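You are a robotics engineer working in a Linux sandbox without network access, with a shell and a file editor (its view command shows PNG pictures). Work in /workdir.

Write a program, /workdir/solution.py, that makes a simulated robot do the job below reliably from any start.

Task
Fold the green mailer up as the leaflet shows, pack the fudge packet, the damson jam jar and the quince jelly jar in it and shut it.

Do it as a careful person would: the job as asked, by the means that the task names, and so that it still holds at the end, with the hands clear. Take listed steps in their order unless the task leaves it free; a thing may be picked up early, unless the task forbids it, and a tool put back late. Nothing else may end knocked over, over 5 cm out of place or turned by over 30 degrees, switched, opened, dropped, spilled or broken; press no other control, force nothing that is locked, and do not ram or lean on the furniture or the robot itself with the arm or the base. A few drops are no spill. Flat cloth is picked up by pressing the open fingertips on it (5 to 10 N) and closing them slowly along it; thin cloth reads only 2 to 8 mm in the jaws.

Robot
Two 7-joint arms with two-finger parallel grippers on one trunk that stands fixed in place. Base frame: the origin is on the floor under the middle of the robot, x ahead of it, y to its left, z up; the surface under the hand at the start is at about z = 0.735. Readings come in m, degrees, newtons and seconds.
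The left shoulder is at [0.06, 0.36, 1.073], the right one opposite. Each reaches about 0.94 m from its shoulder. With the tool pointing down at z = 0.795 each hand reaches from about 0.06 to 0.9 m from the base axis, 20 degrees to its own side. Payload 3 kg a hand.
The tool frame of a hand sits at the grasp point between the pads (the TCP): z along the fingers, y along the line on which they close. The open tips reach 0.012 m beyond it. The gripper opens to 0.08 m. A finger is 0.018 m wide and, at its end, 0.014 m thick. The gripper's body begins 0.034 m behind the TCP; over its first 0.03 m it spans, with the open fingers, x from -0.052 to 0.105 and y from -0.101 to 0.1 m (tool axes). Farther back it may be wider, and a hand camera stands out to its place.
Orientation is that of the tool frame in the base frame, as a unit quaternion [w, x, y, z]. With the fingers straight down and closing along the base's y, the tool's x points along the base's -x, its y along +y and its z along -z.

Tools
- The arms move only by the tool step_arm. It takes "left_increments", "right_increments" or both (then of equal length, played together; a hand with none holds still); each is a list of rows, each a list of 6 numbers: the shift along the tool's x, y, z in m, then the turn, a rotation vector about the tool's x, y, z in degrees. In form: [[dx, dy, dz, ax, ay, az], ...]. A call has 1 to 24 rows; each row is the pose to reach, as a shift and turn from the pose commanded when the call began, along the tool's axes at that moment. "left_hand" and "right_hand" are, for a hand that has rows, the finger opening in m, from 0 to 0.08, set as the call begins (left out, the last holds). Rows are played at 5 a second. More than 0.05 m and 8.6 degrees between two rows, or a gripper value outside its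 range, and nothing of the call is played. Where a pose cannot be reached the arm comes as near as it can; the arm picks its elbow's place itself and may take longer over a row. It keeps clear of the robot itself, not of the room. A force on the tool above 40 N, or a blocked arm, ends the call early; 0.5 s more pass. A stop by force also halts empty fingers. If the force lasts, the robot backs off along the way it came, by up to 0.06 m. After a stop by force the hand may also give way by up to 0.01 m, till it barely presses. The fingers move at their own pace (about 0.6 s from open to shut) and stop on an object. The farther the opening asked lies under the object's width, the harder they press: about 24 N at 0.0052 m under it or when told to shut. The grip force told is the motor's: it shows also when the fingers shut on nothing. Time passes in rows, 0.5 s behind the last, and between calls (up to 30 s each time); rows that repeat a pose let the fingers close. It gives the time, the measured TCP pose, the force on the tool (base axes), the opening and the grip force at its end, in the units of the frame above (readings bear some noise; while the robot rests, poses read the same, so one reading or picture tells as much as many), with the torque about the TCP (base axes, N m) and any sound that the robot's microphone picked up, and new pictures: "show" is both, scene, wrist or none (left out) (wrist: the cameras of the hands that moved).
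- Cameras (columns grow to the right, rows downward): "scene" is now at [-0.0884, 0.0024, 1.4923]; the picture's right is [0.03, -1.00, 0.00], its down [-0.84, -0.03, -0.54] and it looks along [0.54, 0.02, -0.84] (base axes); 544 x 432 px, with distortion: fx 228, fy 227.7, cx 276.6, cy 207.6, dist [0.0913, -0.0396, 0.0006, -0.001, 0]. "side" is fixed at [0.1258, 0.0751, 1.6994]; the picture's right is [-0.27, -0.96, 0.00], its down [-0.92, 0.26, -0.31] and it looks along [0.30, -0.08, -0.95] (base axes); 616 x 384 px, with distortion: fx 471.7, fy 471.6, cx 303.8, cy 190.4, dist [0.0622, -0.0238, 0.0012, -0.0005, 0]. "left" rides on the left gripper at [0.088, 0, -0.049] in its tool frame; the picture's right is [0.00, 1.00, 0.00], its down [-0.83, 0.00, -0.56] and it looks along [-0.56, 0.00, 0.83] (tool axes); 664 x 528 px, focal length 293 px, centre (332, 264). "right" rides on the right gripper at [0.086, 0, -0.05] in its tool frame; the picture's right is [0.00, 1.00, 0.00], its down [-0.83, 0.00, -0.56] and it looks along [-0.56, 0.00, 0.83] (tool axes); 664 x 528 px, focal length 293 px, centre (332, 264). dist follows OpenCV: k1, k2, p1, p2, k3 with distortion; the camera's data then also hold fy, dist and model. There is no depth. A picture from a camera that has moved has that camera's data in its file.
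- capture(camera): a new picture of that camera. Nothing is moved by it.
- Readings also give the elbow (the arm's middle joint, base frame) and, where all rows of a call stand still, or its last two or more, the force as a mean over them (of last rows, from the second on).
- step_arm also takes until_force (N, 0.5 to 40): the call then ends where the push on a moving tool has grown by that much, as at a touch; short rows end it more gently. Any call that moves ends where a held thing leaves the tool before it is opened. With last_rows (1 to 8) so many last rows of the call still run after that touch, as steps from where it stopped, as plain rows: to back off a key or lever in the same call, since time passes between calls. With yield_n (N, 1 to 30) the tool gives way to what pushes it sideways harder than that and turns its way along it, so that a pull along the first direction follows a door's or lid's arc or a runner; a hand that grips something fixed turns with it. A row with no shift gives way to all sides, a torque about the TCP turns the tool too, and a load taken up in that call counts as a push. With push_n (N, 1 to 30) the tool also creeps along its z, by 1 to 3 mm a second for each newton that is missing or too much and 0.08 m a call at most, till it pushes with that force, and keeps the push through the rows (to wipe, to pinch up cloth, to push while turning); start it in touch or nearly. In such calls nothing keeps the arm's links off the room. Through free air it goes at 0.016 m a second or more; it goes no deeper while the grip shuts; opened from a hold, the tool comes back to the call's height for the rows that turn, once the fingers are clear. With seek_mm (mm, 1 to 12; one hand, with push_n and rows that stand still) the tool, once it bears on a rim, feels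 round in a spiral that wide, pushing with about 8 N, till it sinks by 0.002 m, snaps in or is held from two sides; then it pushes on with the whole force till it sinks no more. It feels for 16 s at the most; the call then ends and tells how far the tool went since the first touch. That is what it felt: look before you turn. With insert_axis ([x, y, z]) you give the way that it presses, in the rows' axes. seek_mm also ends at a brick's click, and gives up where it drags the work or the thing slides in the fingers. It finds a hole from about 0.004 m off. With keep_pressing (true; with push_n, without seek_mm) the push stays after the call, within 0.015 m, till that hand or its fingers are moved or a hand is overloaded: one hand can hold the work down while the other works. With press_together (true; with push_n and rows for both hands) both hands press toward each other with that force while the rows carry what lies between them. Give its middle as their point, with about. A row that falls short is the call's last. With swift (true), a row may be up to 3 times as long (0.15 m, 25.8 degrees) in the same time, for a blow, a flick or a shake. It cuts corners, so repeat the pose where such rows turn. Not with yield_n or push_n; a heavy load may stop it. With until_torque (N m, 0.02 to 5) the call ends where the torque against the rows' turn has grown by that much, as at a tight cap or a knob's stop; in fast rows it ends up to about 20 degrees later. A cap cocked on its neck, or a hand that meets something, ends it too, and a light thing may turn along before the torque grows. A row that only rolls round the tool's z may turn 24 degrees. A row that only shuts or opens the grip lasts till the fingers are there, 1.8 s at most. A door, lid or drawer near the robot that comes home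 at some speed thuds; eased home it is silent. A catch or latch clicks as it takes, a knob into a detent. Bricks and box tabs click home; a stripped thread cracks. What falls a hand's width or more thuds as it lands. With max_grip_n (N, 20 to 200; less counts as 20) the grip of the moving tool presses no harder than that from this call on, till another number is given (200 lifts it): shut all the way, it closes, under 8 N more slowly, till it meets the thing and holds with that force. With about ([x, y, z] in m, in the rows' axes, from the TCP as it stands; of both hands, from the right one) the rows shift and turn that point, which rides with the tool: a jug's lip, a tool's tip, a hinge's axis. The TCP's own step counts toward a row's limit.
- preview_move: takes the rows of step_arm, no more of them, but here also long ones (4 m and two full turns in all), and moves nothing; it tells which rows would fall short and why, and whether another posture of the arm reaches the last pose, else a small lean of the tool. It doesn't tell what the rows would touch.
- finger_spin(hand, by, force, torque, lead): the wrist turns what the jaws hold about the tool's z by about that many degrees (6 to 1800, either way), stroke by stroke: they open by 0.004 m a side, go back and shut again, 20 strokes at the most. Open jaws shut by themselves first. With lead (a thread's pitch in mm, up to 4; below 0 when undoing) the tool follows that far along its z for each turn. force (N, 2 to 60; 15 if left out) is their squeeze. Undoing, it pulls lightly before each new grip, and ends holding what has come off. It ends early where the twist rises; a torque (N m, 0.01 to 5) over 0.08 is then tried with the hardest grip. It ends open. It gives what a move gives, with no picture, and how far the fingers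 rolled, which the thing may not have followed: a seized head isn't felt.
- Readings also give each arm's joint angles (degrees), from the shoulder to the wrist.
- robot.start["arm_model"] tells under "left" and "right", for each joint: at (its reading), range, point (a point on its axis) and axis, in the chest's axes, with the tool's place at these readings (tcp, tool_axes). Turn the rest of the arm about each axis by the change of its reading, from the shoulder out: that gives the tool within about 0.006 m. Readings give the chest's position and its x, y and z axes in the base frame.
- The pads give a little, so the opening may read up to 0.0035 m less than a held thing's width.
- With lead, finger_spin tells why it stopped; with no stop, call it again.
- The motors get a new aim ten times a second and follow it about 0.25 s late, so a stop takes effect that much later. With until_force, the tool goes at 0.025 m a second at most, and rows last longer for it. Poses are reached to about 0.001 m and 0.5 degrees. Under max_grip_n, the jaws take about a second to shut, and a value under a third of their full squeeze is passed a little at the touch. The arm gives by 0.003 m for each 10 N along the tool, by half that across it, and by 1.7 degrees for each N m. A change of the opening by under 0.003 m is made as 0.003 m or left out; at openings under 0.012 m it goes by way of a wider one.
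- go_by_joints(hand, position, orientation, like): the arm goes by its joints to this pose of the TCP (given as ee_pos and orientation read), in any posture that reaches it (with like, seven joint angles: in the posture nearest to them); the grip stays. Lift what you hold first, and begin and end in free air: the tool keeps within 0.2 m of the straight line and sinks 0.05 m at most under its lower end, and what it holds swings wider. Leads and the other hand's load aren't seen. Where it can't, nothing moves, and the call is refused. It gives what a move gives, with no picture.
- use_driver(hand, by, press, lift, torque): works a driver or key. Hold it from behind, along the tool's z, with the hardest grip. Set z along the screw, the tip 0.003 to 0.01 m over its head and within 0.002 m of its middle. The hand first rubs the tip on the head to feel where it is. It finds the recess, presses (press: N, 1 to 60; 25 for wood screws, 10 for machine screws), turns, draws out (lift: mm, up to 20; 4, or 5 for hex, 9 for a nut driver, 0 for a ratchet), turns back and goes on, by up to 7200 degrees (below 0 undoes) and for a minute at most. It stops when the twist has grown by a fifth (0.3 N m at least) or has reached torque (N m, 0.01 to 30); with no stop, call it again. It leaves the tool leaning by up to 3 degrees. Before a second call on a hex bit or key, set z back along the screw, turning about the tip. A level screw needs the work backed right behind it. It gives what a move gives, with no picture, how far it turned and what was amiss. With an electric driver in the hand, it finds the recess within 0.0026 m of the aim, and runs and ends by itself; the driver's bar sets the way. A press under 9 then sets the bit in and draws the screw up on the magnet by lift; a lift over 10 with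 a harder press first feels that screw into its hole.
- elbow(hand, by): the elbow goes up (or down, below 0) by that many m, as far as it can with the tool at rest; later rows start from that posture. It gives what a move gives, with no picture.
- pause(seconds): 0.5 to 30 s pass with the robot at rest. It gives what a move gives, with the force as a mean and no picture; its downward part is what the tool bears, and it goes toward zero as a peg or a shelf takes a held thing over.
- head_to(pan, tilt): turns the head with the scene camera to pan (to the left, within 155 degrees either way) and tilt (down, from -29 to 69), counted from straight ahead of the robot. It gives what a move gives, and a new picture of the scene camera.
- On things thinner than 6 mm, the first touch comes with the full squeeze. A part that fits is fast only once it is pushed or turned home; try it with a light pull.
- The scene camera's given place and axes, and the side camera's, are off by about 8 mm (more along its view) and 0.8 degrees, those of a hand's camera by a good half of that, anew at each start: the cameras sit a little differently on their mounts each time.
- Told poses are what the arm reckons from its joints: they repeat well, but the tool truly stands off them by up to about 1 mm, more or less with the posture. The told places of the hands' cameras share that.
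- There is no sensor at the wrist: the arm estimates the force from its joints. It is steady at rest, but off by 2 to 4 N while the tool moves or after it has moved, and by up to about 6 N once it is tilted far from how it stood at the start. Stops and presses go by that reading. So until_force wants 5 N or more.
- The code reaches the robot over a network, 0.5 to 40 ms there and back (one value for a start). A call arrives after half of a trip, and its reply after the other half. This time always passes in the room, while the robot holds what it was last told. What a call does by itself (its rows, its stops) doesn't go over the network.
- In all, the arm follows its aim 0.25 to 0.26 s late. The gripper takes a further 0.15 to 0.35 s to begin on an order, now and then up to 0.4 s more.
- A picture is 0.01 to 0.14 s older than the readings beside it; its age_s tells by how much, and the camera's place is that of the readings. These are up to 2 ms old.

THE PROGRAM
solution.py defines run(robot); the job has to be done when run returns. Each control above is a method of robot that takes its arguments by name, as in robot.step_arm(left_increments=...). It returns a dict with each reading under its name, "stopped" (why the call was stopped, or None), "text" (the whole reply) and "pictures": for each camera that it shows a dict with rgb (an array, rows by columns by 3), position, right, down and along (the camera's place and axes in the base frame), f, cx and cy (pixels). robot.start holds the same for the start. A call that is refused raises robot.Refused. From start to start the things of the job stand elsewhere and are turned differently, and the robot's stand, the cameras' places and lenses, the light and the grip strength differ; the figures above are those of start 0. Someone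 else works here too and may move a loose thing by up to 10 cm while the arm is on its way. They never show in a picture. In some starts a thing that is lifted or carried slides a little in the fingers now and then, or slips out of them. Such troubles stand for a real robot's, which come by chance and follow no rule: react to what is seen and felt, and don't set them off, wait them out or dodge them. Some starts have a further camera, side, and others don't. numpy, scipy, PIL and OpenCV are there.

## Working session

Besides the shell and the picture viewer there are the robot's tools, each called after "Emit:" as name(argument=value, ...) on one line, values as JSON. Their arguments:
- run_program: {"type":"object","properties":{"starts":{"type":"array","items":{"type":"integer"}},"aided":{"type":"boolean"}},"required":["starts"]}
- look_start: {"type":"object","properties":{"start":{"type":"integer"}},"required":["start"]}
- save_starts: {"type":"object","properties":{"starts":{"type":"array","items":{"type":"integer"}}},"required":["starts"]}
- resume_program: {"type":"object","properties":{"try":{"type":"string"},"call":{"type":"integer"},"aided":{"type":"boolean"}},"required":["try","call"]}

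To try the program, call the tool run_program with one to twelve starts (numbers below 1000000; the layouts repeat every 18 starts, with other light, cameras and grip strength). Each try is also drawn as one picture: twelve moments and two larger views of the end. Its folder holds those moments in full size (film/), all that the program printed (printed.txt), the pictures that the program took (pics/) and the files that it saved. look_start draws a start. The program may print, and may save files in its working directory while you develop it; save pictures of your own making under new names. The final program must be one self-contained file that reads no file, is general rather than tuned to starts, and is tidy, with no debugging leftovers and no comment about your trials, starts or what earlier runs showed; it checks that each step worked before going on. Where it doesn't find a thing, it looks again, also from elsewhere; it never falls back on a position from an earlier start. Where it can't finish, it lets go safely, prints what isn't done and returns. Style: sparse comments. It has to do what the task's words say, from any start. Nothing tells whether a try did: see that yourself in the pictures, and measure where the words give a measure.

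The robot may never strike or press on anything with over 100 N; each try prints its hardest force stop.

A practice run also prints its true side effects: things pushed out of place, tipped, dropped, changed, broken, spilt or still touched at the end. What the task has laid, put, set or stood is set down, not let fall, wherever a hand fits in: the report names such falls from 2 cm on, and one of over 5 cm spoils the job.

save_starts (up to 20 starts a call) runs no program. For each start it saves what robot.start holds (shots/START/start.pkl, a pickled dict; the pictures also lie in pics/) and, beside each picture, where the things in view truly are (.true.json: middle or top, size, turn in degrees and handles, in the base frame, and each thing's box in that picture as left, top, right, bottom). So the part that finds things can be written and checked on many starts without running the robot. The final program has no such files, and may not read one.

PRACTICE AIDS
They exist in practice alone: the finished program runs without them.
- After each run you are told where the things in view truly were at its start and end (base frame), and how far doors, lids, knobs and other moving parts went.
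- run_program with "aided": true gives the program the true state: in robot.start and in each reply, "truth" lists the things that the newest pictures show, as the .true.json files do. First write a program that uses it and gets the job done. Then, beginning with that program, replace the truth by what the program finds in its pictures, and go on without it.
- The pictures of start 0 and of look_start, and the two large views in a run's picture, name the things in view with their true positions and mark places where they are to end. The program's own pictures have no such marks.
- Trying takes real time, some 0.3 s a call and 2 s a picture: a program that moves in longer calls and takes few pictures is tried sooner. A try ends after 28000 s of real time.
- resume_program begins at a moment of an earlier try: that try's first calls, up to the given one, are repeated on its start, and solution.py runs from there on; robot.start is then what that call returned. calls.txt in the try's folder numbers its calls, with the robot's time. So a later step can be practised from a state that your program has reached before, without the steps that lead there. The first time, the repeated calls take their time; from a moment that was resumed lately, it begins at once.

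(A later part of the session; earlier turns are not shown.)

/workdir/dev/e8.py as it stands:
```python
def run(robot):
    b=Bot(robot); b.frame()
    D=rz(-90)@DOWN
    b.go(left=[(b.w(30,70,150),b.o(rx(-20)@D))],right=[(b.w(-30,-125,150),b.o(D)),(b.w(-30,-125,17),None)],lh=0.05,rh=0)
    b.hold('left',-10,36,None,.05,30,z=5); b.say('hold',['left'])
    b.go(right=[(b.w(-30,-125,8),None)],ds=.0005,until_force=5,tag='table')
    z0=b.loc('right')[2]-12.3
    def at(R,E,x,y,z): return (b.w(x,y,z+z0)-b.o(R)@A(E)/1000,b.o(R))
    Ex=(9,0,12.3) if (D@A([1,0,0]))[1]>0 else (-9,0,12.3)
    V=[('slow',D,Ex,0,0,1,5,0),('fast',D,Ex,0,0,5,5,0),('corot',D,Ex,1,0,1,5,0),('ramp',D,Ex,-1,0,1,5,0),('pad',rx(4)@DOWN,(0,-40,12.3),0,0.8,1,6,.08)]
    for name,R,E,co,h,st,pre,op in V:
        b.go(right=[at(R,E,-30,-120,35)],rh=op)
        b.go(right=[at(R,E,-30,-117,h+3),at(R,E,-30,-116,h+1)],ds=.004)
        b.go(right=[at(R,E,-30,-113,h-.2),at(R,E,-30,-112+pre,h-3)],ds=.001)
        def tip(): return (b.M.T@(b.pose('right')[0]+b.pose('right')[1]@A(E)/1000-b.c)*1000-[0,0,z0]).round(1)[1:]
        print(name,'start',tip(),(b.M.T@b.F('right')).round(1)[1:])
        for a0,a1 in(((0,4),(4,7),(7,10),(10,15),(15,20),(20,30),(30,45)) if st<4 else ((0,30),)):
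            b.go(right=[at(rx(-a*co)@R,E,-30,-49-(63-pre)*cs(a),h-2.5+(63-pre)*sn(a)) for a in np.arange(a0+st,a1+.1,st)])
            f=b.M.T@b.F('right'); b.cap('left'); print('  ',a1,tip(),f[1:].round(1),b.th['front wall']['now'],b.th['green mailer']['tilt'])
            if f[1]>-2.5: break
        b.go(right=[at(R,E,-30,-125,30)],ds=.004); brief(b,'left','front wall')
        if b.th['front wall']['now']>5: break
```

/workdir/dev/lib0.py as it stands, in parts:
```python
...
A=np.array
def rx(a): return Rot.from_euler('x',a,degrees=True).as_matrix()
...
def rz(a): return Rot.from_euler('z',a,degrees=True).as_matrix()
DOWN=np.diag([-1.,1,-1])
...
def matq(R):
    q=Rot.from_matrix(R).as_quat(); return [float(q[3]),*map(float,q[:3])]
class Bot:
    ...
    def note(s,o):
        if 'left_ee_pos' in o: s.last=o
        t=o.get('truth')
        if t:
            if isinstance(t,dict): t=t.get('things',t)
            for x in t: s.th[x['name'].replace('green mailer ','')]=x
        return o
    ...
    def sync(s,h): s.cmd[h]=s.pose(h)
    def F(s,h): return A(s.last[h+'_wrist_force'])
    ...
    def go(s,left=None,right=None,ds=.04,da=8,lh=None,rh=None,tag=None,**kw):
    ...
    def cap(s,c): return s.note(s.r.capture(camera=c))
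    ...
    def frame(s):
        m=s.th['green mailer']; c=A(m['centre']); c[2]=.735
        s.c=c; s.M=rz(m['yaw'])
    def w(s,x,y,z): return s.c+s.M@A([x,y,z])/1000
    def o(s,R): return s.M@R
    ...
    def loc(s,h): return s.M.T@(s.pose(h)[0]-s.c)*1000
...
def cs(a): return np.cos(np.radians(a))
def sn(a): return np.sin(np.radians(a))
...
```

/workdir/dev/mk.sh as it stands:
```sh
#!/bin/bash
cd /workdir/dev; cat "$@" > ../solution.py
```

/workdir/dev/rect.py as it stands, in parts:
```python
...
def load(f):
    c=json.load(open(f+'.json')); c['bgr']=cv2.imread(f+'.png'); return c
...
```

Emit:
run_program(starts=[13], aided=true)

```text
start 13: the program crashed; ended at 4 s after 2 calls; force stops 0; side effects: none; picture: runs/019_start13/film.png
truly, at the start (base frame, m): green mailer middle [0.506, -0.042, 0.736], turned 88.0 degrees; fudge packet middle [0.384, -0.267, 0.744], turned -131.0 degrees; green mailer inside top [0.502, -0.042, 0.738], turned 88.0 degrees; damson jam jar middle [0.414, 0.221, 0.755], turned -154.0 degrees; quince jelly jar middle [0.655, 0.285, 0.755], turned -75.0 degrees; green mailer left wall top middle [0.5, -0.2, 0.736], turned to -0.0 degrees (shut 90.0, open 0.0); green mailer left outer wall middle [0.501, -0.165, 0.736], turned to -0.0 degrees (shut 90.0, open 0.0); green mailer left inner wall middle [0.499, -0.234, 0.736], turned to -0.0 degrees (shut 90.0, open 0.0); green mailer left front ear middle [0.581, -0.154, 0.736], turned to -0.0 degrees (shut 90.0, open 0.0); green mailer right inner wall middle [0.513, 0.149, 0.736], turned to -0.0 degrees (shut 90.0, open 0.0); green mailer left back ear middle [0.423, -0.148, 0.736], turned to 0.0 degrees (shut 90.0, open 0.0); green mailer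 right wall top middle [0.512, 0.115, 0.736], turned to -0.0 degrees (shut 90.0, open 0.0); green mailer front wall middle [0.586, -0.045, 0.736], turned to 0.0 degrees (shut 90.0, open 0.0); green mailer right outer wall middle [0.51, 0.08, 0.736], turned to -0.0 degrees (shut 90.0, open 0.0); green mailer back wall middle [0.425, -0.04, 0.736], turned to -0.0 degrees (shut 90.0, open 0.0); green mailer left lid wing middle [0.343, -0.139, 0.736], turned to 0.0 degrees (shut 90.0, open 0.0)
truly, at the end (base frame, m): green mailer middle [0.506, -0.042, 0.736], turned 88.0 degrees; fudge packet middle [0.384, -0.267, 0.744], turned -131.0 degrees; green mailer inside top [0.502, -0.042, 0.738], turned 88.0 degrees; damson jam jar middle [0.414, 0.221, 0.755], turned -154.0 degrees; quince jelly jar middle [0.655, 0.285, 0.755], turned -75.0 degrees; green mailer front wall middle [0.586, -0.045, 0.736], turned to 0.0 degrees (shut 90.0, open 0.0); green mailer left front ear middle [0.581, -0.154, 0.736], turned to -0.0 degrees (shut 90.0, open 0.0); green mailer back wall middle [0.425, -0.04, 0.736], turned to -0.0 degrees (shut 90.0, open 0.0); green mailer right front ear middle [0.589, 0.063, 0.736], turned to -0.0 degrees (shut 90.0, open 0.0); green mailer left outer wall middle [0.501, -0.165, 0.736], turned to -0.0 degrees (shut 90.0, open 0.0); green mailer right back ear middle [0.431, 0.069, 0.736], turned to 0.0 degrees (shut 90.0, open 0.0); leaflet middle [0.789, -0.087, 0.868], turned -88.0 degrees; green mailer lid middle [0.346, -0.037, 0.736], turned to -0.0 degrees (shut 90.0, open 0.0); green mailer left wall top middle [0.5, -0.2, 0.736], turned to -0.0 degrees (shut 90.0, open 0.0); green mailer right outer wall middle [0.51, 0.08, 0.736],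 turned to -0.0 degrees (shut 90.0, open 0.0); green mailer right lid wing middle [0.351, 0.066, 0.736], turned to 0.0 degrees (shut 90.0, open 0.0)
truly, parts that move: green mailer left wall top turns from 90 (shut) to 0 (open) degrees: -0 at the start, -0 to -0 on the way, -0 at the end; green mailer left outer wall turns from 90 (shut) to 0 (open) degrees: -0 at the start, -0 to -0 on the way, -0 at the end; green mailer left inner wall turns from 90 (shut) to 0 (open) degrees: -0 at the start, -0 to -0 on the way, -0 at the end; green mailer left front ear turns from 90 (shut) to 0 (open) degrees: -0 at the start, -0 to -0 on the way, -0 at the end; green mailer right inner wall turns from 90 (shut) to 0 (open) degrees: -0 at the start, -0 to -0 on the way, -0 at the end; green mailer left back ear turns from 90 (shut) to 0 (open) degrees: 0 at the start, 0 to 0 on the way, 0 at the end; green mailer right wall top turns from 90 (shut) to 0 (open) degrees: -0 at the start, -0 to -0 on the way, -0 at the end; green mailer front wall turns from 90 (shut) to 0 (open) degrees: 0 at the start, 0 to 0 on the way, 0 at the end
  MSG left hand out of reach, approached as far as the arm can: row 1 (row 1: the arm would meet the other arm; short by 0.025 m and 0.0 degrees)
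Traceback (most recent call last):
  File "solution.py", line 97, in run
    b.hold('left',-10,36,None,.05,30,z=5); b.say('hold',['left'])
    ~~~~~~^^^^^^^^^^^^^^^^^^^^^^^^^^^^^^^
  File "solution.py", line 82, in hold
    s.go(**{h:[(s.w(x,y,z+15),R)]},**k)
    ~~~~^^^^^^^^^^^^^^^^^^^^^^^^^^^^^^^
  File "solution.py", line 53, in go
    raise RuntimeError('short row')
RuntimeError: short row
```

```bash
cd /workdir/dev; python3 - <<'E'
s=open('e8.py').read()
s=s.replace("""    b.go(left=[(b.w(30,70,150),b.o(rx(-20)@D))],right=[(b.w(-30,-125,150),b.o(D)),(b.w(-30,-125,17),None)],lh=0.05,rh=0)
""","""    H=rx(-20)@D; D=rz(90)@DOWN
    b.note(robot.go_by_joints(hand='right',position=list(b.w(-30,-125,150)),orientation=matq(b.o(D)),like=[18,45,8,104,-12,31,-144])); b.sync('right')
    b.go(left=[(b.w(30,70,150),b.o(H))],right=[(b.w(-30,-125,17),None)],lh=0.05,rh=0)
""")
open('e8.py','w').write(s)
E
./mk.sh lib0.py e8.py
```

```text
(no output)
```

Emit:
run_program(starts=[13], aided=true)

```text
start 13: the program crashed; ended at 55 s after 40 calls; force stops 0; side effects: treat box is still touched; treat box front is still touched; picture: runs/020_start13/film.png
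truly, at the start (base frame, m): green mailer middle [0.506, -0.042, 0.736], turned 88.0 degrees; fudge packet middle [0.384, -0.267, 0.744], turned -131.0 degrees; green mailer inside top [0.502, -0.042, 0.738], turned 88.0 degrees; damson jam jar middle [0.414, 0.221, 0.755], turned -154.0 degrees; quince jelly jar middle [0.655, 0.285, 0.755], turned -75.0 degrees; green mailer left wall top middle [0.5, -0.2, 0.736], turned to -0.0 degrees (shut 90.0, open 0.0); green mailer left outer wall middle [0.501, -0.165, 0.736], turned to -0.0 degrees (shut 90.0, open 0.0); green mailer left inner wall middle [0.499, -0.234, 0.736], turned to -0.0 degrees (shut 90.0, open 0.0); green mailer left front ear middle [0.581, -0.154, 0.736], turned to -0.0 degrees (shut 90.0, open 0.0); green mailer right inner wall middle [0.513, 0.149, 0.736], turned to -0.0 degrees (shut 90.0, open 0.0); green mailer left back ear middle [0.423, -0.148, 0.736], turned to 0.0 degrees (shut 90.0, open 0.0); green mailer right wall top middle [0.512, 0.115, 0.736], turned to -0.0 degrees (shut 90.0, open 0.0); green mailer front wall middle [0.586, -0.045, 0.736], turned to 0.0 degrees (shut 90.0, open 0.0); green mailer right outer wall middle [0.51, 0.08, 0.736], turned to -0.0 degrees (shut 90.0, open 0.0); green mailer back wall middle [0.425, -0.04, 0.736], turned to -0.0 degrees (shut 90.0, open 0.0); green mailer left lid wing middle [0.343, -0.139, 0.736], turned to 0.0 degrees (shut 90.0, open 0.0)
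truly, at the end (base frame, m): green mailer middle [0.507, -0.045, 0.736], turned 87.0 degrees; fudge packet middle [0.384, -0.267, 0.744], turned -131.0 degrees; green mailer inside top [0.503, -0.045, 0.738], turned 87.0 degrees; damson jam jar middle [0.414, 0.221, 0.755], turned -154.0 degrees; quince jelly jar middle [0.655, 0.285, 0.755], turned -75.0 degrees; green mailer back wall middle [0.427, -0.041, 0.737], turned to 0.0 degrees (shut 90.0, open 0.0); green mailer front wall middle [0.583, -0.048, 0.752], turned to 29.6 degrees (shut 90.0, open 0.0); green mailer left front ear middle [0.577, -0.157, 0.751], turned to 0.0 degrees (shut 90.0, open 0.0); green mailer left back ear middle [0.423, -0.15, 0.737], turned to 0.0 degrees (shut 90.0, open 0.0); green mailer left outer wall middle [0.501, -0.167, 0.737], turned to 0.0 degrees (shut 90.0, open 0.0); green mailer lid middle [0.348, -0.037, 0.737], turned to -0.0 degrees (shut 90.0, open 0.0); green mailer right back ear middle [0.433, 0.068, 0.737], turned to 0.0 degrees (shut 90.0, open 0.0); green mailer right outer wall middle [0.513, 0.078, 0.737], turned to 0.0 degrees (shut 90.0, open 0.0); green mailer right front ear middle [0.587, 0.06, 0.751], turned to 0.0 degrees (shut 90.0, open 0.0); green mailer left wall top middle [0.5, -0.202, 0.737], turned to -0.0 degrees (shut 90.0, open 0.0); green mailer left lid wing middle [0.343, -0.14, 0.737], turned to 0.0 degrees (shut 90.0, open 0.0)
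truly, parts that move: green mailer left wall top turns from 90 (shut) to 0 (open) degrees: -0 at the start, -0 to -0 on the way, -0 at the end; green mailer left outer wall turns from 90 (shut) to 0 (open) degrees: -0 at the start, -0 to -0 on the way, 0 at the end; green mailer left inner wall turns from 90 (shut) to 0 (open) degrees: -0 at the start, -0 to -0 on the way, -0 at the end; green mailer left front ear turns from 90 (shut) to 0 (open) degrees: -0 at the start, -0 to -0 on the way, 0 at the end; green mailer right inner wall turns from 90 (shut) to 0 (open) degrees: -0 at the start, -0 to -0 on the way, -0 at the end; green mailer left back ear turns from 90 (shut) to 0 (open) degrees: 0 at the start, 0 to 0 on the way, 0 at the end; green mailer right wall top turns from 90 (shut) to 0 (open) degrees: -0 at the start, -0 to -0 on the way, -0 at the end; green mailer front wall turns from 90 (shut) to 0 (open) degrees: 0 at the start, 0 to 29.6 on the way, 29.6 at the end
hold t=12.7 l p=[-11.4  33.8  16.9] err=[-1.  -2.1 -0.6] F=[ 6.9 10.8 30.3] o=0.05 q=[ 33  38   9 119 -69  19 103]
table t=16.0 r p=[ -29.2 -124.8   12.9] err=[0. 0. 0.] F=[-0.6 -0.6 -0.4] o=0.0 q=[  10   46   16  104  -22   33 -137]
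slow start [-113.3   -0.4] [-14.3   0.6]
   4 [-113.     3.4] [-14.9  -0.9] 3.5 0
   7 [-113.1    5.8] [-15.4  -1. ] 5.7 0
   10 [-105.9    7.1] [0.1 0.3] 0.6 0
[-11.9  33.9  17. ] F [ 5.2  8.6 27.6] {'front wall': '0.6'} [0.508, -0.044, 0.736] 0
fast start [-113.3   -0.5] [-14.5  -0.3]
   30 [-99.3  26.1] [-0.6 -0.4] 0.7 0
[-12.1  33.9  16.9] F [ 4.   8.  28.8] {'front wall': '0.7'} [0.508, -0.044, 0.736] 0
corot start [-113.3   -0.5] [-13.9  -0.1]
   4 [-113.1    3.5] [-16.3  -0.8] 4.2 0
   7 [-112.7    5.6] [-16.6  -0.4] 5.9 0
   10 [-112.6    8.9] [-16.    0.4] 8.9 0
   15 [-111.6   13.7] [-15.4   0.5] 13.2 0
   20 [-109.9   18.9] [-14.8   0.5] 17.8 0
   30 [-106.1   28.7] [-15.2   1.8] 27.2 0
  MSG right hand out of reach, approached as far as the arm can: row 5 (row 5: the arm would meet the other arm; short by 0.003 m and 3.0 degrees)
Traceback (most recent call last):
  File "solution.py", line 112, in run
    b.go(right=[at(rx(-a*co)@R,E,-30,-49-(63-pre)*cs(a),h-2.5+(63-pre)*sn(a)) for a in np.arange(a0+st,a1+.1,st)])
    ~~~~^^^^^^^^^^^^^^^^^^^^^^^^^^^^^^^^^^^^^^^^^^^^^^^^^^^^^^^^^^^^^^^^^^^^^^^^^^^^^^^^^^^^^^^^^^^^^^^^^^^^^^^^^^
  File "solution.py", line 53, in go
    raise RuntimeError('short row')
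RuntimeError: short row
```

```bash
cd /workdir/dev; tail -5 ../runs/020_start13/calls.txt | cut -c1-150; cat > e9.py <<'E'
def run(robot):
    b=Bot(robot); b.c=A([.506,-.042,.735]); b.M=rz(88)
    b.cap('left'); b.frame(); print(b.c)
    D=rz(90)@DOWN; E=(-9,0,12.3)
    def at(R,E,x,y,z): return (b.w(x,y,z)-b.o(R)@A(E)/1000,b.o(R))
    def ang():
        b.cap('left'); return b.th['front wall']['now']
    p=b.loc('right'); print(p,ang())
    b.go(right=[(b.w(p[0],p[1]-30,p[2]+5),None)],ds=.004); print('released',ang()); b.note(robot.pause(seconds=5)); print('5s',ang())
    a=ang()
    if a<5: return
    b.go(right=[at(D,E,-30,-125,20),at(D,E,-30,-125,1.5)])
    b.go(right=[at(D,E,-30,-112,1.5)],ds=.003)
E
./mk.sh lib0.py e9.py
```

```text
36 50.5 s step_arm
37 50.5 s capture
38 53.0 s step_arm
39 53.0 s capture
40 54.5 s step_arm
```

Emit:
resume_program(try="020_start13", call=40, aided=true)

```text
start 13: the program ran to its end; ended at 65 s after 9 calls; force stops 0; side effects: treat box is still touched; treat box front is still touched; picture: runs/021_start13/film.png
truly, at the start (base frame, m): green mailer middle [0.506, -0.042, 0.736], turned 88.0 degrees; fudge packet middle [0.384, -0.267, 0.744], turned -131.0 degrees; green mailer inside top [0.502, -0.042, 0.738], turned 88.0 degrees; damson jam jar middle [0.414, 0.221, 0.755], turned -154.0 degrees; quince jelly jar middle [0.655, 0.285, 0.755], turned -75.0 degrees; green mailer left wall top middle [0.5, -0.2, 0.736], turned to -0.0 degrees (shut 90.0, open 0.0); green mailer left outer wall middle [0.501, -0.165, 0.736], turned to -0.0 degrees (shut 90.0, open 0.0); green mailer left inner wall middle [0.499, -0.234, 0.736], turned to -0.0 degrees (shut 90.0, open 0.0);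 green mailer left front ear middle [0.581, -0.154, 0.736], turned to -0.0 degrees (shut 90.0, open 0.0); green mailer right inner wall middle [0.513, 0.149, 0.736], turned to -0.0 degrees (shut 90.0, open 0.0); green mailer left back ear middle [0.423, -0.148, 0.736], turned to 0.0 degrees (shut 90.0, open 0.0); green mailer right wall top middle [0.512, 0.115, 0.736], turned to -0.0 degrees (shut 90.0, open 0.0); green mailer front wall middle [0.586, -0.045, 0.736], turned to 0.0 degrees (shut 90.0, open 0.0); green mailer right outer wall middle [0.51, 0.08, 0.736], turned to -0.0 degrees (shut 90.0, open 0.0); green mailer back wall middle [0.425, -0.04, 0.736], turned to -0.0 degrees (shut 90.0, open 0.0); green mailer left lid wing middle [0.343, -0.139, 0.736], turned to 0.0 degrees (shut 90.0, open 0.0)
truly, at the end (base frame, m): green mailer middle [0.507, -0.045, 0.736], turned 87.0 degrees; fudge packet middle [0.384, -0.267, 0.744], turned -131.0 degrees; green mailer inside top [0.503, -0.045, 0.738], turned 87.0 degrees; damson jam jar middle [0.414, 0.221, 0.755], turned -154.0 degrees; quince jelly jar middle [0.655, 0.285, 0.755], turned -75.0 degrees; green mailer back wall middle [0.427, -0.041, 0.737], turned to 0.0 degrees (shut 90.0, open 0.0); green mailer front wall middle [0.587, -0.049, 0.742], turned to 11.0 degrees (shut 90.0, open 0.0); green mailer left front ear middle [0.581, -0.157, 0.742], turned to 0.0 degrees (shut 90.0, open 0.0); green mailer left back ear middle [0.423, -0.15, 0.737], turned to 0.0 degrees (shut 90.0, open 0.0); green mailer left outer wall middle [0.502, -0.167, 0.737], turned to 0.0 degrees (shut 90.0, open 0.0); green mailer lid middle [0.348, -0.038, 0.737], turned to -0.0 degrees (shut 90.0, open 0.0);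 green mailer right back ear middle [0.434, 0.067, 0.737], turned to 0.0 degrees (shut 90.0, open 0.0); green mailer right outer wall middle [0.513, 0.077, 0.737], turned to 0.0 degrees (shut 90.0, open 0.0); green mailer right front ear middle [0.591, 0.06, 0.742], turned to 0.0 degrees (shut 90.0, open 0.0); green mailer left wall top middle [0.5, -0.202, 0.737], turned to -0.0 degrees (shut 90.0, open 0.0); green mailer left lid wing middle [0.344, -0.14, 0.737], turned to 0.0 degrees (shut 90.0, open 0.0)
truly, parts that move: green mailer left wall top turns from 90 (shut) to 0 (open) degrees: -0 at the start, -0 to -0 on the way, -0 at the end; green mailer left outer wall turns from 90 (shut) to 0 (open) degrees: -0 at the start, -0 to -0 on the way, 0 at the end; green mailer left inner wall turns from 90 (shut) to 0 (open) degrees: -0 at the start, -0 to -0 on the way, -0 at the end; green mailer left front ear turns from 90 (shut) to 0 (open) degrees: -0 at the start, -0 to -0 on the way, 0 at the end; green mailer right inner wall turns from 90 (shut) to 0 (open) degrees: -0 at the start, -0 to -0 on the way, -0 at the end; green mailer left back ear turns from 90 (shut) to 0 (open) degrees: 0 at the start, 0 to 0 on the way, 0 at the end; green mailer right wall top turns from 90 (shut) to 0 (open) degrees: -0 at the start, -0 to -0 on the way, -0 at the end; green mailer front wall turns from 90 (shut) to 0 (open) degrees: 0 at the start, 0 to 29.6 on the way, 11 at the end
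[ 0.507 -0.045  0.735]
[ -26.93359186 -105.15370478   46.7       ] 29.6
released 9.9
5s 9.9
```

```bash
cd /workdir; python3 - <<'E'
import json,glob
for s in range(18):
    T={}
    for f in glob.glob(f'shots/{s}/**/*.true.json',recursive=True):
        d=json.load(open(f)); d=d.get('things',d) if isinstance(d,dict) else d
        for x in d: T[x['name']]=x
    if s==0: print(T['leaflet']); print(T['fudge packet']); print(T['damson jam jar']); print([k for k in T if 'mailer' not in k])
    g=lambda n:(T[n]['centre'][:2],T[n]['yaw']) if n in T else None
    print(s,g('green mailer'),'leaf',g('leaflet'),T.get('leaflet',{}).get('size'),'f',g('fudge packet'),'d',g('damson jam jar')[0],'q',g('quince jelly jar')[0],T['green mailer']['centre'][2])
E
ls shots/0 shots/0/pics; cat dev/top.py dev/rect.py
```

```text
{'name': 'leaflet', 'centre': [0.75, -0.106, 0.868], 'size': [0.42, 0.193, 0.265], 'yaw': -99.0, 'tilt': 0, 'foot_top_z': [0.735, 1.0], 'box': [0, 262, 241, 487]}
{'name': 'fudge packet', 'centre': [0.535, -0.258, 0.744], 'size': [0.078, 0.042, 0.019], 'yaw': -79.0, 'tilt': 0, 'foot_top_z': [0.735, 0.754]}
{'name': 'damson jam jar', 'centre': [0.29, 0.311, 0.755], 'size': [0.043, 0.043, 0.04], 'yaw': 96.0, 'tilt': 0, 'foot_top_z': [0.735, 0.775]}
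['fudge packet', 'damson jam jar', 'quince jelly jar', 'leaflet']
0 ([0.356, -0.044], -61.0) leaf ([0.75, -0.106], -99.0) [0.42, 0.193, 0.265] f ([0.535, -0.258], -79.0) d [0.29, 0.311] q [0.527, 0.223] 0.736
1 ([0.423, 0.028], -27.0) leaf ([0.771, 0.111], -94.0) [0.42, 0.193, 0.265] f ([0.382, -0.292], 75.0) d [0.384, 0.289] q [0.621, 0.231] 0.736
2 ([0.464, -0.002], -85.0) leaf None None f ([0.624, -0.192], -12.0) d [0.586, 0.19] q [0.36, 0.197] 0.736
3 ([0.577, 0.192], -150.0) leaf None None f ([0.508, -0.2], -143.0) d [0.594, 0.442] q [0.45, 0.423] 0.736
4 ([0.458, 0.042], 40.0) leaf None None f ([0.344, -0.242], 117.0) d [0.414, 0.286] q [0.563, 0.285] 0.736
5 ([0.445, 0.077], 137.0) leaf None None f ([0.32, -0.264], 107.0) d [0.309, 0.464] q [0.446, 0.378] 0.736
6 ([0.438, 0.028], -96.0) leaf None None f ([0.539, -0.376], 52.0) d [0.504, 0.373] q [0.562, 0.22] 0.736
7 ([0.478, 0.077], -85.0) leaf ([0.889, 0.055], -89.0) [0.42, 0.193, 0.265] f ([0.514, -0.33], -1.0) d [0.391, 0.252] q [0.541, 0.461] 0.736
8 ([0.502, 0.127], 132.0) leaf ([0.908, -0.037], -88.0) [0.42, 0.193, 0.265] f ([0.625, -0.184], -25.0) d [0.442, 0.38] q [0.629, 0.329] 0.736
9 ([0.445, 0.136], 106.0) leaf ([0.78, 0.038], -102.0) [0.42, 0.193, 0.265] f ([0.4, -0.346], -40.0) d [0.469, 0.361] q [0.351, 0.423] 0.736
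10 ([0.458, 0.021], 76.0) leaf None None f ([0.352, -0.235], -80.0) d [0.339, 0.285] q [0.351, 0.407] 0.736
11 ([0.423, 0.112], -99.0) leaf ([0.792, 0.13], -92.0) [0.42, 0.193, 0.265] f ([0.505, -0.324], -52.0) d [0.315, 0.378] q [0.512, 0.354] 0.736
12 ([0.546, 0.035], 119.0) leaf None None f ([0.486, -0.326], 70.0) d [0.48, 0.433] q [0.571, 0.271] 0.736
13 ([0.506, -0.042], 88.0) leaf None None f ([0.384, -0.267], -131.0) d [0.414, 0.221] q [0.655, 0.285] 0.736
14 ([0.446, 0.063], 109.0) leaf None None f ([0.436, -0.173], 37.0) d [0.301, 0.231] q [0.355, 0.364] 0.736
15 ([0.531, 0.182], -79.0) leaf None None f ([0.539, -0.218], 15.0) d [0.704, 0.391] q [0.403, 0.358] 0.736
16 ([0.442, 0.046], -92.0) leaf None None f ([0.611, -0.258], 2.0) d [0.311, 0.272] q [0.504, 0.318] 0.736
17 ([0.43, -0.011], 144.0) leaf None None f ([0.54, -0.231], 41.0) d [0.357, 0.265] q [0.308, 0.168] 0.736
shots/0:
pics
start.pkl

shots/0/pics:
000_left.json
000_left.png
000_left.true.json
000_right.json
000_right.png
000_right.true.json
000_scene.json
000_scene.png
000_scene.true.json
000_side.json
000_side.png
000_side.true.json
from rect import *
import glob
def topview(c,s=400,z=.735):
    X,Y=np.meshgrid(np.arange(1.15,.1,-1/s),np.arange(.7,-.7,-1/s),indexing='ij')
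    uv=proj(c,np.stack([X,Y,0*X+z],-1)).astype(np.float32)
    return cv2.remap(c['bgr'],uv[...,0],uv[...,1],cv2.INTER_CUBIC)
ims=[]
for s in range(18):
    im=topview(load(f'../shots/{s}/pics/000_scene'),280)
    for x in np.arange(.2,1.1,.1):
        r=int((1.15-x)*280); cv2.line(im,(150,r),(156,r),(0,0,255)); cv2.line(im,(240,r),(246,r),(0,0,255)); cv2.putText(im,'%.1f'%x,(0,r+4),0,.35,(0,0,255))
    cv2.putText(im,str(s),(30,25),0,.8,(255,0,0),2); ims.append(im)
ims+=[0*im]*2
cv2.imwrite('/tmp/a.png',np.vstack([np.hstack(ims[i*5:i*5+5]) for i in range(4)]))
import json,cv2,numpy as np,sys
from lib0 import *
def load(f):
    c=json.load(open(f+'.json')); c['bgr']=cv2.imread(f+'.png'); return c
def proj(c,P):
    d=P-A(c['position']); x=d@A(c['right']); y=d@A(c['down']); z=d@A(c['along'])
    x=x/z;y=y/z
    if 'dist' in c:
        k1,k2,p1,p2,k3=c['dist']; r=x*x+y*y; g=1+k1*r+k2*r*r+k3*r**3
        x,y=x*g+2*p1*x*y+p2*(r+2*x*x),y*g+p1*(r+2*y*y)+2*p2*x*y
    return np.stack([c['cx']+c['f']*x,c['cy']+c.get('fy',c['f'])*y],-1)
if __name__=='__main__':
    c=load('../runs/002_start2/pics/001_right')
    s=3
    X,Y=np.meshgrid(np.arange(-240,240,1/s),np.arange(280,-130,-1/s))
    P=A([.464,-.002,.738])+np.stack([X,Y,0*X],-1)/1000@rz(-85).T
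    uv=proj(c,P).astype(np.float32)
    im=cv2.remap(c['bgr'],uv[...,0],uv[...,1],cv2.INTER_CUBIC)
    for x in range(-240,240,20):
        cv2.line(im,((x+240)*s,0),((x+240)*s,20),(0,0,0));cv2.putText(im,str(x),((x+240)*s,35),0,.45,(0,0,0))
        for y in range(-120,280,20): cv2.circle(im,((x+240)*s,(280-y)*s),1,(0,0,255),-1)
    for y in range(-120,280,20): cv2.putText(im,str(y),(0,(280-y)*s),0,.45,(0,0,0))
    cv2.imwrite('/tmp/a.png',im)
```

```bash
cd /workdir/dev; python3 top.py; python3 -c "
import cv2; a=cv2.imread('/tmp/a.png'); print(a.shape)"
```

```text
(1176, 1960, 3)
```

View /tmp/a.png

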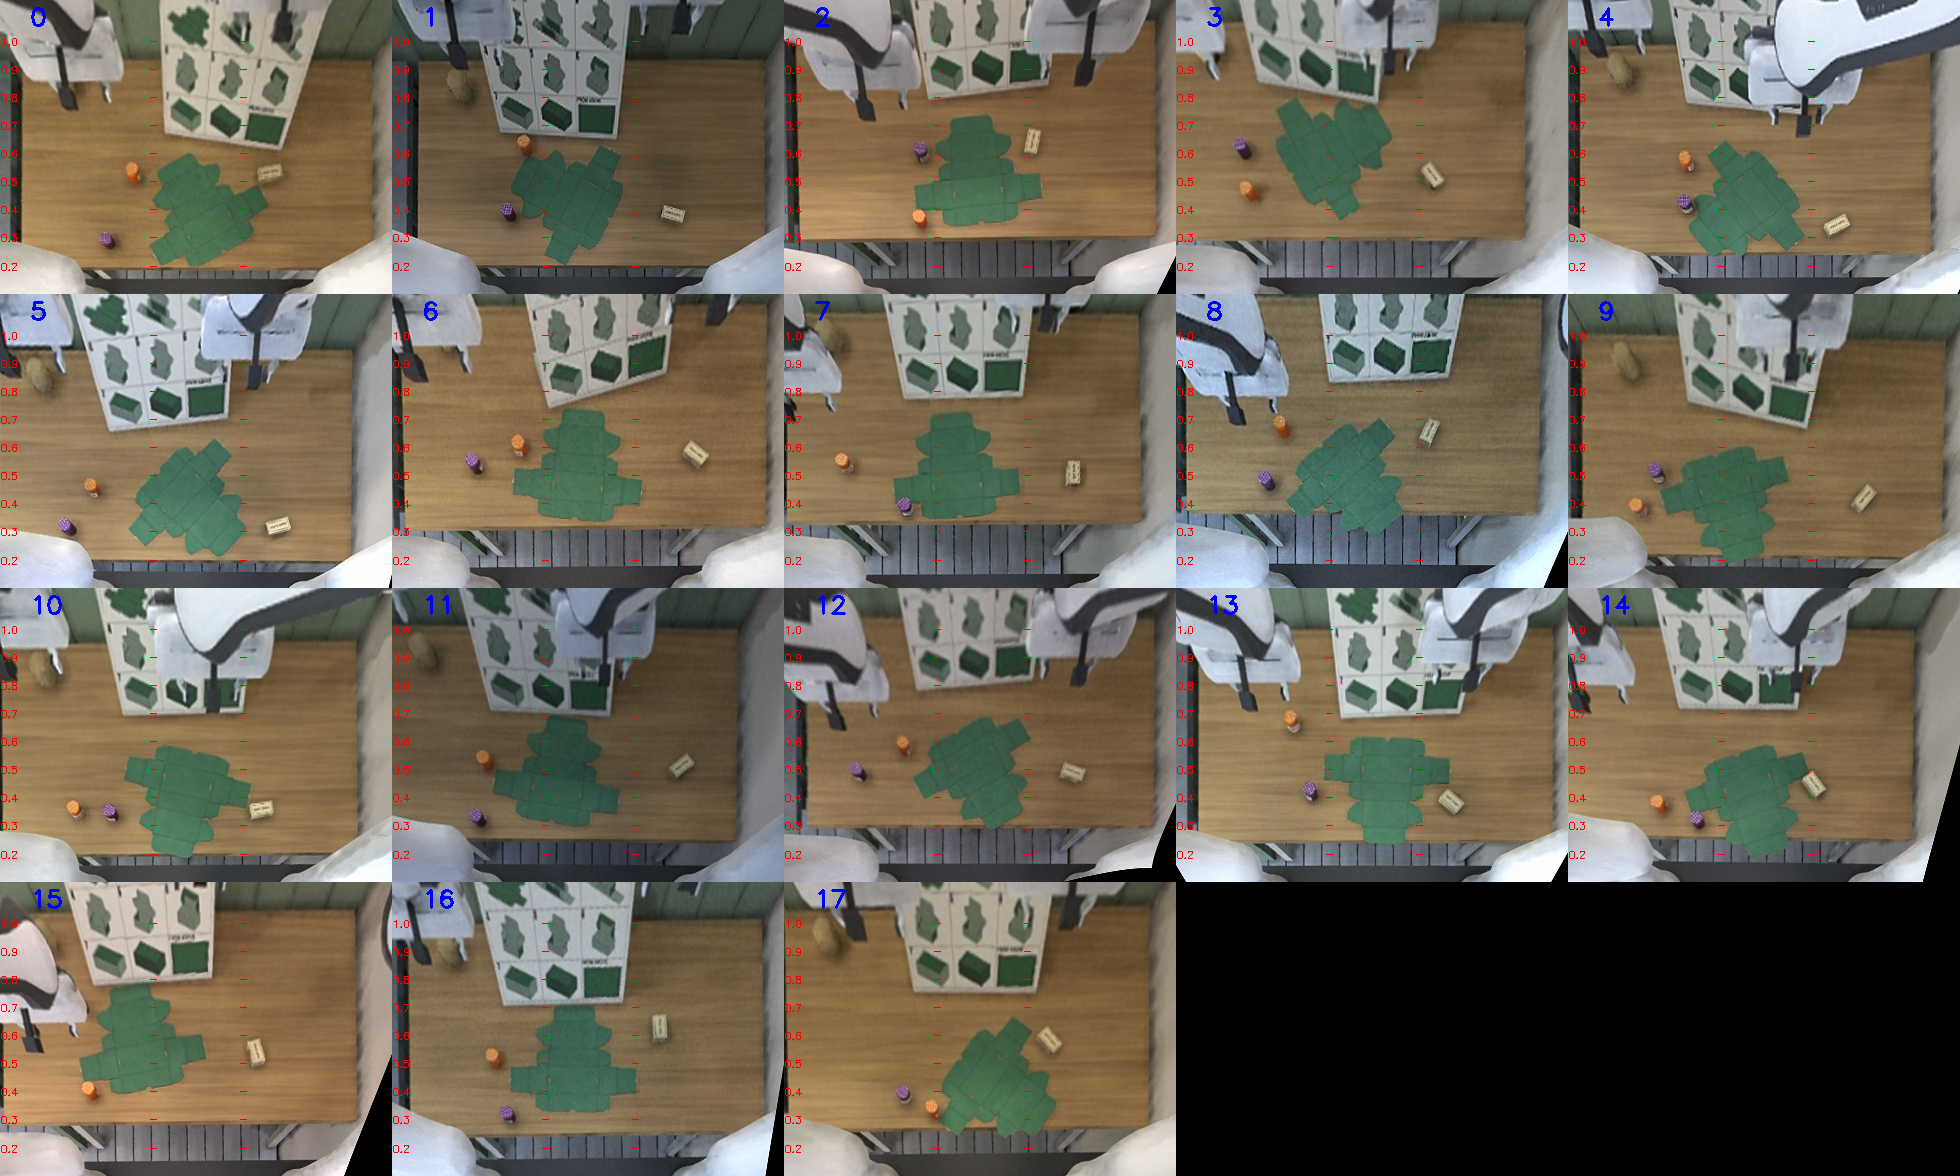

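```bash
cd /workdir/dev; cat > e9.py <<'E'
def run(robot):
    b=Bot(robot); b.c=A([.506,-.042,.735]); b.M=rz(88)
    b.cap('left'); b.frame()
    D=rz(90)@DOWN; E=(-9,0,12.3)
    def at(R,x,y,z): return (b.w(x,y,z)-b.o(R)@A(E)/1000,b.o(R))
    def ang():
        b.cap('left'); return b.th['front wall']['now']
    p=b.loc('right')
    b.go(right=[(b.w(p[0],p[1]-30,p[2]+5),None)],ds=.004); print('released',ang())
    R=rx(12)@D
    b.go(right=[at(R,-30,-125,20),at(R,-30,-120,5)])
    def P(a,r,ov): # card corner on the face, tip ov below it
        return at(R,-30,-49-r*cs(a)+ov*sn(12),r*sn(a)-ov*cs(12))
    b.go(right=[P(10,61,6)],ds=.002); print(ang(),(b.M.T@b.F('right')).round(1))
    for a0,a1 in((10,30),(30,45),(45,60)):
        b.go(right=[P(a,61,6+max(0,a-30)*.2) for a in np.arange(a0+3,a1+.1,3)]); print(a1,ang(),(b.M.T@b.F('right')).round(1))
    b.go(right=[P(30,70,15)],ds=.005); print('released',ang())
    def Q(a,r=45): return at(R,-30,-49-r*cs(a)-1.5*sn(a),1.5+r*sn(a)-1.5*cs(a))
    b.go(right=[P(40,61,15)],ds=.005)
    b.go(right=[P(a,61,15) for a in np.arange(45,76,5)]+[Q(a) for a in (80,85,90)]); print(90,ang(),(b.M.T@b.F('right')).round(1))
    b.go(right=[Q(40)],ds=.005); print('released',ang())
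    for top in (105,120,135):
        b.go(right=[Q(a) for a in np.arange(50,top+1,5)]); print(top,ang(),(b.M.T@b.F('right')).round(1))
        b.go(right=[Q(a) for a in np.arange(top,49,-10)]); print('released',ang())
E
./mk.sh lib0.py e9.py
```

```text
(no output)
```

Emit:
resume_program(try="020_start13", call=40, aided=true)

```text
start 13: the program ran to its end; ended at 90 s after 31 calls; force stops 0; side effects: treat box is still touched; picture: runs/022_start13/film.png
truly, at the start (base frame, m): green mailer middle [0.506, -0.042, 0.736], turned 88.0 degrees; fudge packet middle [0.384, -0.267, 0.744], turned -131.0 degrees; green mailer inside top [0.502, -0.042, 0.738], turned 88.0 degrees; damson jam jar middle [0.414, 0.221, 0.755], turned -154.0 degrees; quince jelly jar middle [0.655, 0.285, 0.755], turned -75.0 degrees; green mailer left wall top middle [0.5, -0.2, 0.736], turned to -0.0 degrees (shut 90.0, open 0.0); green mailer left outer wall middle [0.501, -0.165, 0.736], turned to -0.0 degrees (shut 90.0, open 0.0); green mailer left inner wall middle [0.499, -0.234, 0.736], turned to -0.0 degrees (shut 90.0, open 0.0); green mailer left front ear middle [0.581, -0.154, 0.736], turned to -0.0 degrees (shut 90.0, open 0.0); green mailer right inner wall middle [0.513, 0.149, 0.736], turned to -0.0 degrees (shut 90.0, open 0.0); green mailer left back ear middle [0.423, -0.148, 0.736], turned to 0.0 degrees (shut 90.0, open 0.0); green mailer right wall top middle [0.512, 0.115, 0.736], turned to -0.0 degrees (shut 90.0, open 0.0); green mailer front wall middle [0.586, -0.045, 0.736], turned to 0.0 degrees (shut 90.0, open 0.0); green mailer right outer wall middle [0.51, 0.08, 0.736], turned to -0.0 degrees (shut 90.0,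 open 0.0); green mailer back wall middle [0.425, -0.04, 0.736], turned to -0.0 degrees (shut 90.0, open 0.0); green mailer left lid wing middle [0.343, -0.139, 0.736], turned to 0.0 degrees (shut 90.0, open 0.0)
truly, at the end (base frame, m): green mailer middle [0.508, -0.045, 0.736], turned 87.0 degrees; fudge packet middle [0.384, -0.267, 0.744], turned -131.0 degrees; green mailer inside top [0.504, -0.045, 0.738], turned 87.0 degrees; damson jam jar middle [0.414, 0.221, 0.755], turned -154.0 degrees; quince jelly jar middle [0.655, 0.285, 0.755], turned -75.0 degrees; green mailer front wall middle [0.567, -0.048, 0.766], turned to 71.1 degrees (shut 90.0, open 0.0); green mailer back wall middle [0.427, -0.041, 0.737], turned to 0.0 degrees (shut 90.0, open 0.0); green mailer left front ear middle [0.562, -0.157, 0.765], turned to -0.9 degrees (shut 90.0, open 0.0); green mailer left back ear middle [0.424, -0.15, 0.737], turned to 0.0 degrees (shut 90.0, open 0.0); green mailer left outer wall middle [0.502, -0.168, 0.737], turned to 0.0 degrees (shut 90.0, open 0.0); green mailer lid middle [0.348, -0.038, 0.737], turned to -0.0 degrees (shut 90.0, open 0.0); green mailer right back ear middle [0.434, 0.067, 0.737], turned to 0.0 degrees (shut 90.0, open 0.0); green mailer right outer wall middle [0.513, 0.077, 0.737], turned to 0.0 degrees (shut 90.0, open 0.0); green mailer right front ear middle [0.572, 0.061, 0.765], turned to -0.9 degrees (shut 90.0, open 0.0); green mailer left wall top middle [0.5, -0.202, 0.737], turned to -0.0 degrees (shut 90.0, open 0.0); green mailer left lid wing middle [0.344, -0.14, 0.737], turned to 0.0 degrees (shut 90.0, open 0.0)
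truly, parts that move: green mailer left wall top turns from 90 (shut) to 0 (open) degrees: -0 at the start, -0 to -0 on the way, -0 at the end; green mailer left outer wall turns from 90 (shut) to 0 (open) degrees: -0 at the start, -0 to -0 on the way, 0 at the end; green mailer left inner wall turns from 90 (shut) to 0 (open) degrees: -0 at the start, -0 to -0 on the way, -0 at the end; green mailer left front ear turns from 90 (shut) to 0 (open) degrees: -0 at the start, -0.9 to -0 on the way, -0.9 at the end; green mailer right inner wall turns from 90 (shut) to 0 (open) degrees: -0 at the start, -0 to -0 on the way, -0 at the end; green mailer left back ear turns from 90 (shut) to 0 (open) degrees: 0 at the start, 0 to 0 on the way, 0 at the end; green mailer right wall top turns from 90 (shut) to 0 (open) degrees: -0 at the start, -0 to -0 on the way, -0 at the end; green mailer front wall turns from 90 (shut) to 0 (open) degrees: 0 at the start, 0 to 134.7 on the way, 71.1 at the end
released 9.8
14.6 [  2.  -16.3   1.6]
30 32.8 [  0.2 -10.8   1.7]
45 48.3 [ -1.4 -12.6   7.1]
60 65.0 [-1.7 -5.7  3.3]
released 32.6
90 96.5 [-1.7 -4.   0.8]
released 58.7
105 112.2 [-1.3 -3.5  0.5]
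released 68.5
120 127.1 [-0.5 -4.8  0.4]
released 65.5
135 134.7 [ -2.1 -11.7   7.3]
released 71.1
```

```bash
cd /workdir/dev; tail -3 ../runs/022_start13/calls.txt; cat > e9.py <<'E'
def run(robot):
    b=Bot(robot); b.c=A([.506,-.042,.735]); b.M=rz(88)
    b.cap('left'); b.frame()
    D=rz(90)@DOWN; E=(-9,0,12.3)
    def at(R,x,y,z): return (b.w(x,y,z)-b.o(R)@A(E)/1000,b.o(R))
    def ang():
        b.cap('left'); return b.th['front wall']['now']
    R=rx(12)@D
    def Q(a,r=45): return at(R,-30,-49-r*cs(a)-1.5*sn(a),1.5+r*sn(a)-1.5*cs(a))
    print(ang()); b.note(robot.pause(seconds=20)); print('after 20 s',ang())
    for top,dw,st in ((120,0,2),(120,20,2),(120,0,10),(100,20,2),(128,3,2)):
        b.go(right=[Q(a) for a in np.arange(50,top+1,5)]); print(top,ang(),(b.M.T@b.F('right')).round(1),end=' ')
        if dw: b.note(robot.pause(seconds=dw)); print('dwell',ang(),(b.M.T@b.F('right')).round(1),end=' ')
        b.go(right=[Q(a) for a in np.arange(top,89,-st)]); print('at 90',ang(),end=' ')
        b.go(right=[Q(a) for a in np.arange(90,49,-st)]); print('released',ang(),end=' ')
        b.note(robot.pause(seconds=10)); print('10 s',ang())
E
./mk.sh lib0.py e9.py
```

```text
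69 87.9 s capture
70 90.2 s step_arm
71 90.2 s capture
```

Emit:
resume_program(try="022_start13", call=71, aided=true)

```text
start 13: the program ran to its end; ended at 260 s after 50 calls; force stops 0; side effects: treat box is still touched; picture: runs/023_start13/film.png
truly, at the start (base frame, m): green mailer middle [0.506, -0.042, 0.736], turned 88.0 degrees; fudge packet middle [0.384, -0.267, 0.744], turned -131.0 degrees; green mailer inside top [0.502, -0.042, 0.738], turned 88.0 degrees; damson jam jar middle [0.414, 0.221, 0.755], turned -154.0 degrees; quince jelly jar middle [0.655, 0.285, 0.755], turned -75.0 degrees; green mailer left wall top middle [0.5, -0.2, 0.736], turned to -0.0 degrees (shut 90.0, open 0.0); green mailer left outer wall middle [0.501, -0.165, 0.736], turned to -0.0 degrees (shut 90.0, open 0.0); green mailer left inner wall middle [0.499, -0.234, 0.736], turned to -0.0 degrees (shut 90.0, open 0.0); green mailer left front ear middle [0.581, -0.154, 0.736], turned to -0.0 degrees (shut 90.0, open 0.0); green mailer right inner wall middle [0.513, 0.149, 0.736], turned to -0.0 degrees (shut 90.0, open 0.0); green mailer left back ear middle [0.423, -0.148, 0.736], turned to 0.0 degrees (shut 90.0, open 0.0); green mailer right wall top middle [0.512, 0.115, 0.736], turned to -0.0 degrees (shut 90.0, open 0.0); green mailer front wall middle [0.586, -0.045, 0.736], turned to 0.0 degrees (shut 90.0, open 0.0); green mailer right outer wall middle [0.51, 0.08, 0.736], turned to -0.0 degrees (shut 90.0, open 0.0); green mailer back wall middle [0.425, -0.04, 0.736], turned to -0.0 degrees (shut 90.0, open 0.0); green mailer left lid wing middle [0.343, -0.139, 0.736], turned to 0.0 degrees (shut 90.0, open 0.0)
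truly, at the end (base frame, m): green mailer middle [0.51, -0.046, 0.736], turned 88.0 degrees; fudge packet middle [0.384, -0.267, 0.744], turned -131.0 degrees; green mailer inside top [0.506, -0.045, 0.738], turned 88.0 degrees; damson jam jar middle [0.414, 0.221, 0.755], turned -154.0 degrees; quince jelly jar middle [0.655, 0.285, 0.755], turned -75.0 degrees; green mailer front wall middle [0.569, -0.048, 0.766], turned to 69.9 degrees (shut 90.0, open 0.0); green mailer back wall middle [0.429, -0.042, 0.737], turned to 0.0 degrees (shut 90.0, open 0.0); green mailer left front ear middle [0.565, -0.157, 0.765], turned to -0.9 degrees (shut 90.0, open 0.0); green mailer left back ear middle [0.426, -0.151, 0.737], turned to 0.0 degrees (shut 90.0, open 0.0); green mailer left outer wall middle [0.504, -0.168, 0.737], turned to 0.0 degrees (shut 90.0, open 0.0); green mailer lid middle [0.35, -0.039, 0.737], turned to -0.0 degrees (shut 90.0, open 0.0); green mailer right back ear middle [0.435, 0.067, 0.737], turned to 0.0 degrees (shut 90.0, open 0.0); green mailer right outer wall middle [0.515, 0.077, 0.737], turned to 0.0 degrees (shut 90.0, open 0.0); green mailer right front ear middle [0.574, 0.061, 0.765], turned to -0.9 degrees (shut 90.0, open 0.0); green mailer left wall top middle [0.503, -0.203, 0.737], turned to -0.0 degrees (shut 90.0, open 0.0); green mailer left lid wing middle [0.346, -0.141, 0.737], turned to -0.0 degrees (shut 90.0, open 0.0)
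truly, parts that move: green mailer left wall top turns from 90 (shut) to 0 (open) degrees: -0 at the start, -0 to -0 on the way, -0 at the end; green mailer left outer wall turns from 90 (shut) to 0 (open) degrees: -0 at the start, -0 to -0 on the way, 0 at the end; green mailer left inner wall turns from 90 (shut) to 0 (open) degrees: -0 at the start, -0 to -0 on the way, -0 at the end; green mailer left front ear turns from 90 (shut) to 0 (open) degrees: -0 at the start, -0.9 to -0 on the way, -0.9 at the end; green mailer right inner wall turns from 90 (shut) to 0 (open) degrees: -0 at the start, -0 to -0 on the way, -0 at the end; green mailer left back ear turns from 90 (shut) to 0 (open) degrees: 0 at the start, 0 to 0 on the way, 0 at the end; green mailer right wall top turns from 90 (shut) to 0 (open) degrees: -0 at the start, -0 to -0 on the way, -0 at the end; green mailer front wall turns from 90 (shut) to 0 (open) degrees: 0 at the start, 0 to 134.7 on the way, 69.9 at the end
71.1
after 20 s 71.0
120 118.2 [-0.3 -2.9  1. ] at 90 88.8 released 71.0 10 s 71.0
120 119.1 [-0.3 -1.2 -0.4] dwell 118.9 [-0.3 -1.7 -0.2] at 90 89.5 released 71.1 10 s 71.1
120 119.2 [-0.4 -2.7  1.7] at 90 91.0 released 71.1 10 s 71.1
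100 100.0 [-0.3 -1.2  0.3] dwell 100.0 [-0.3 -1.9  0.4] at 90 90.4 released 71.1 10 s 71.1
128 124.8 [ 0.3 -3.2 -0.3] dwell 124.9 [ 0.2 -2.9  0.4] at 90 91.1 released 69.9 10 s 69.9
```

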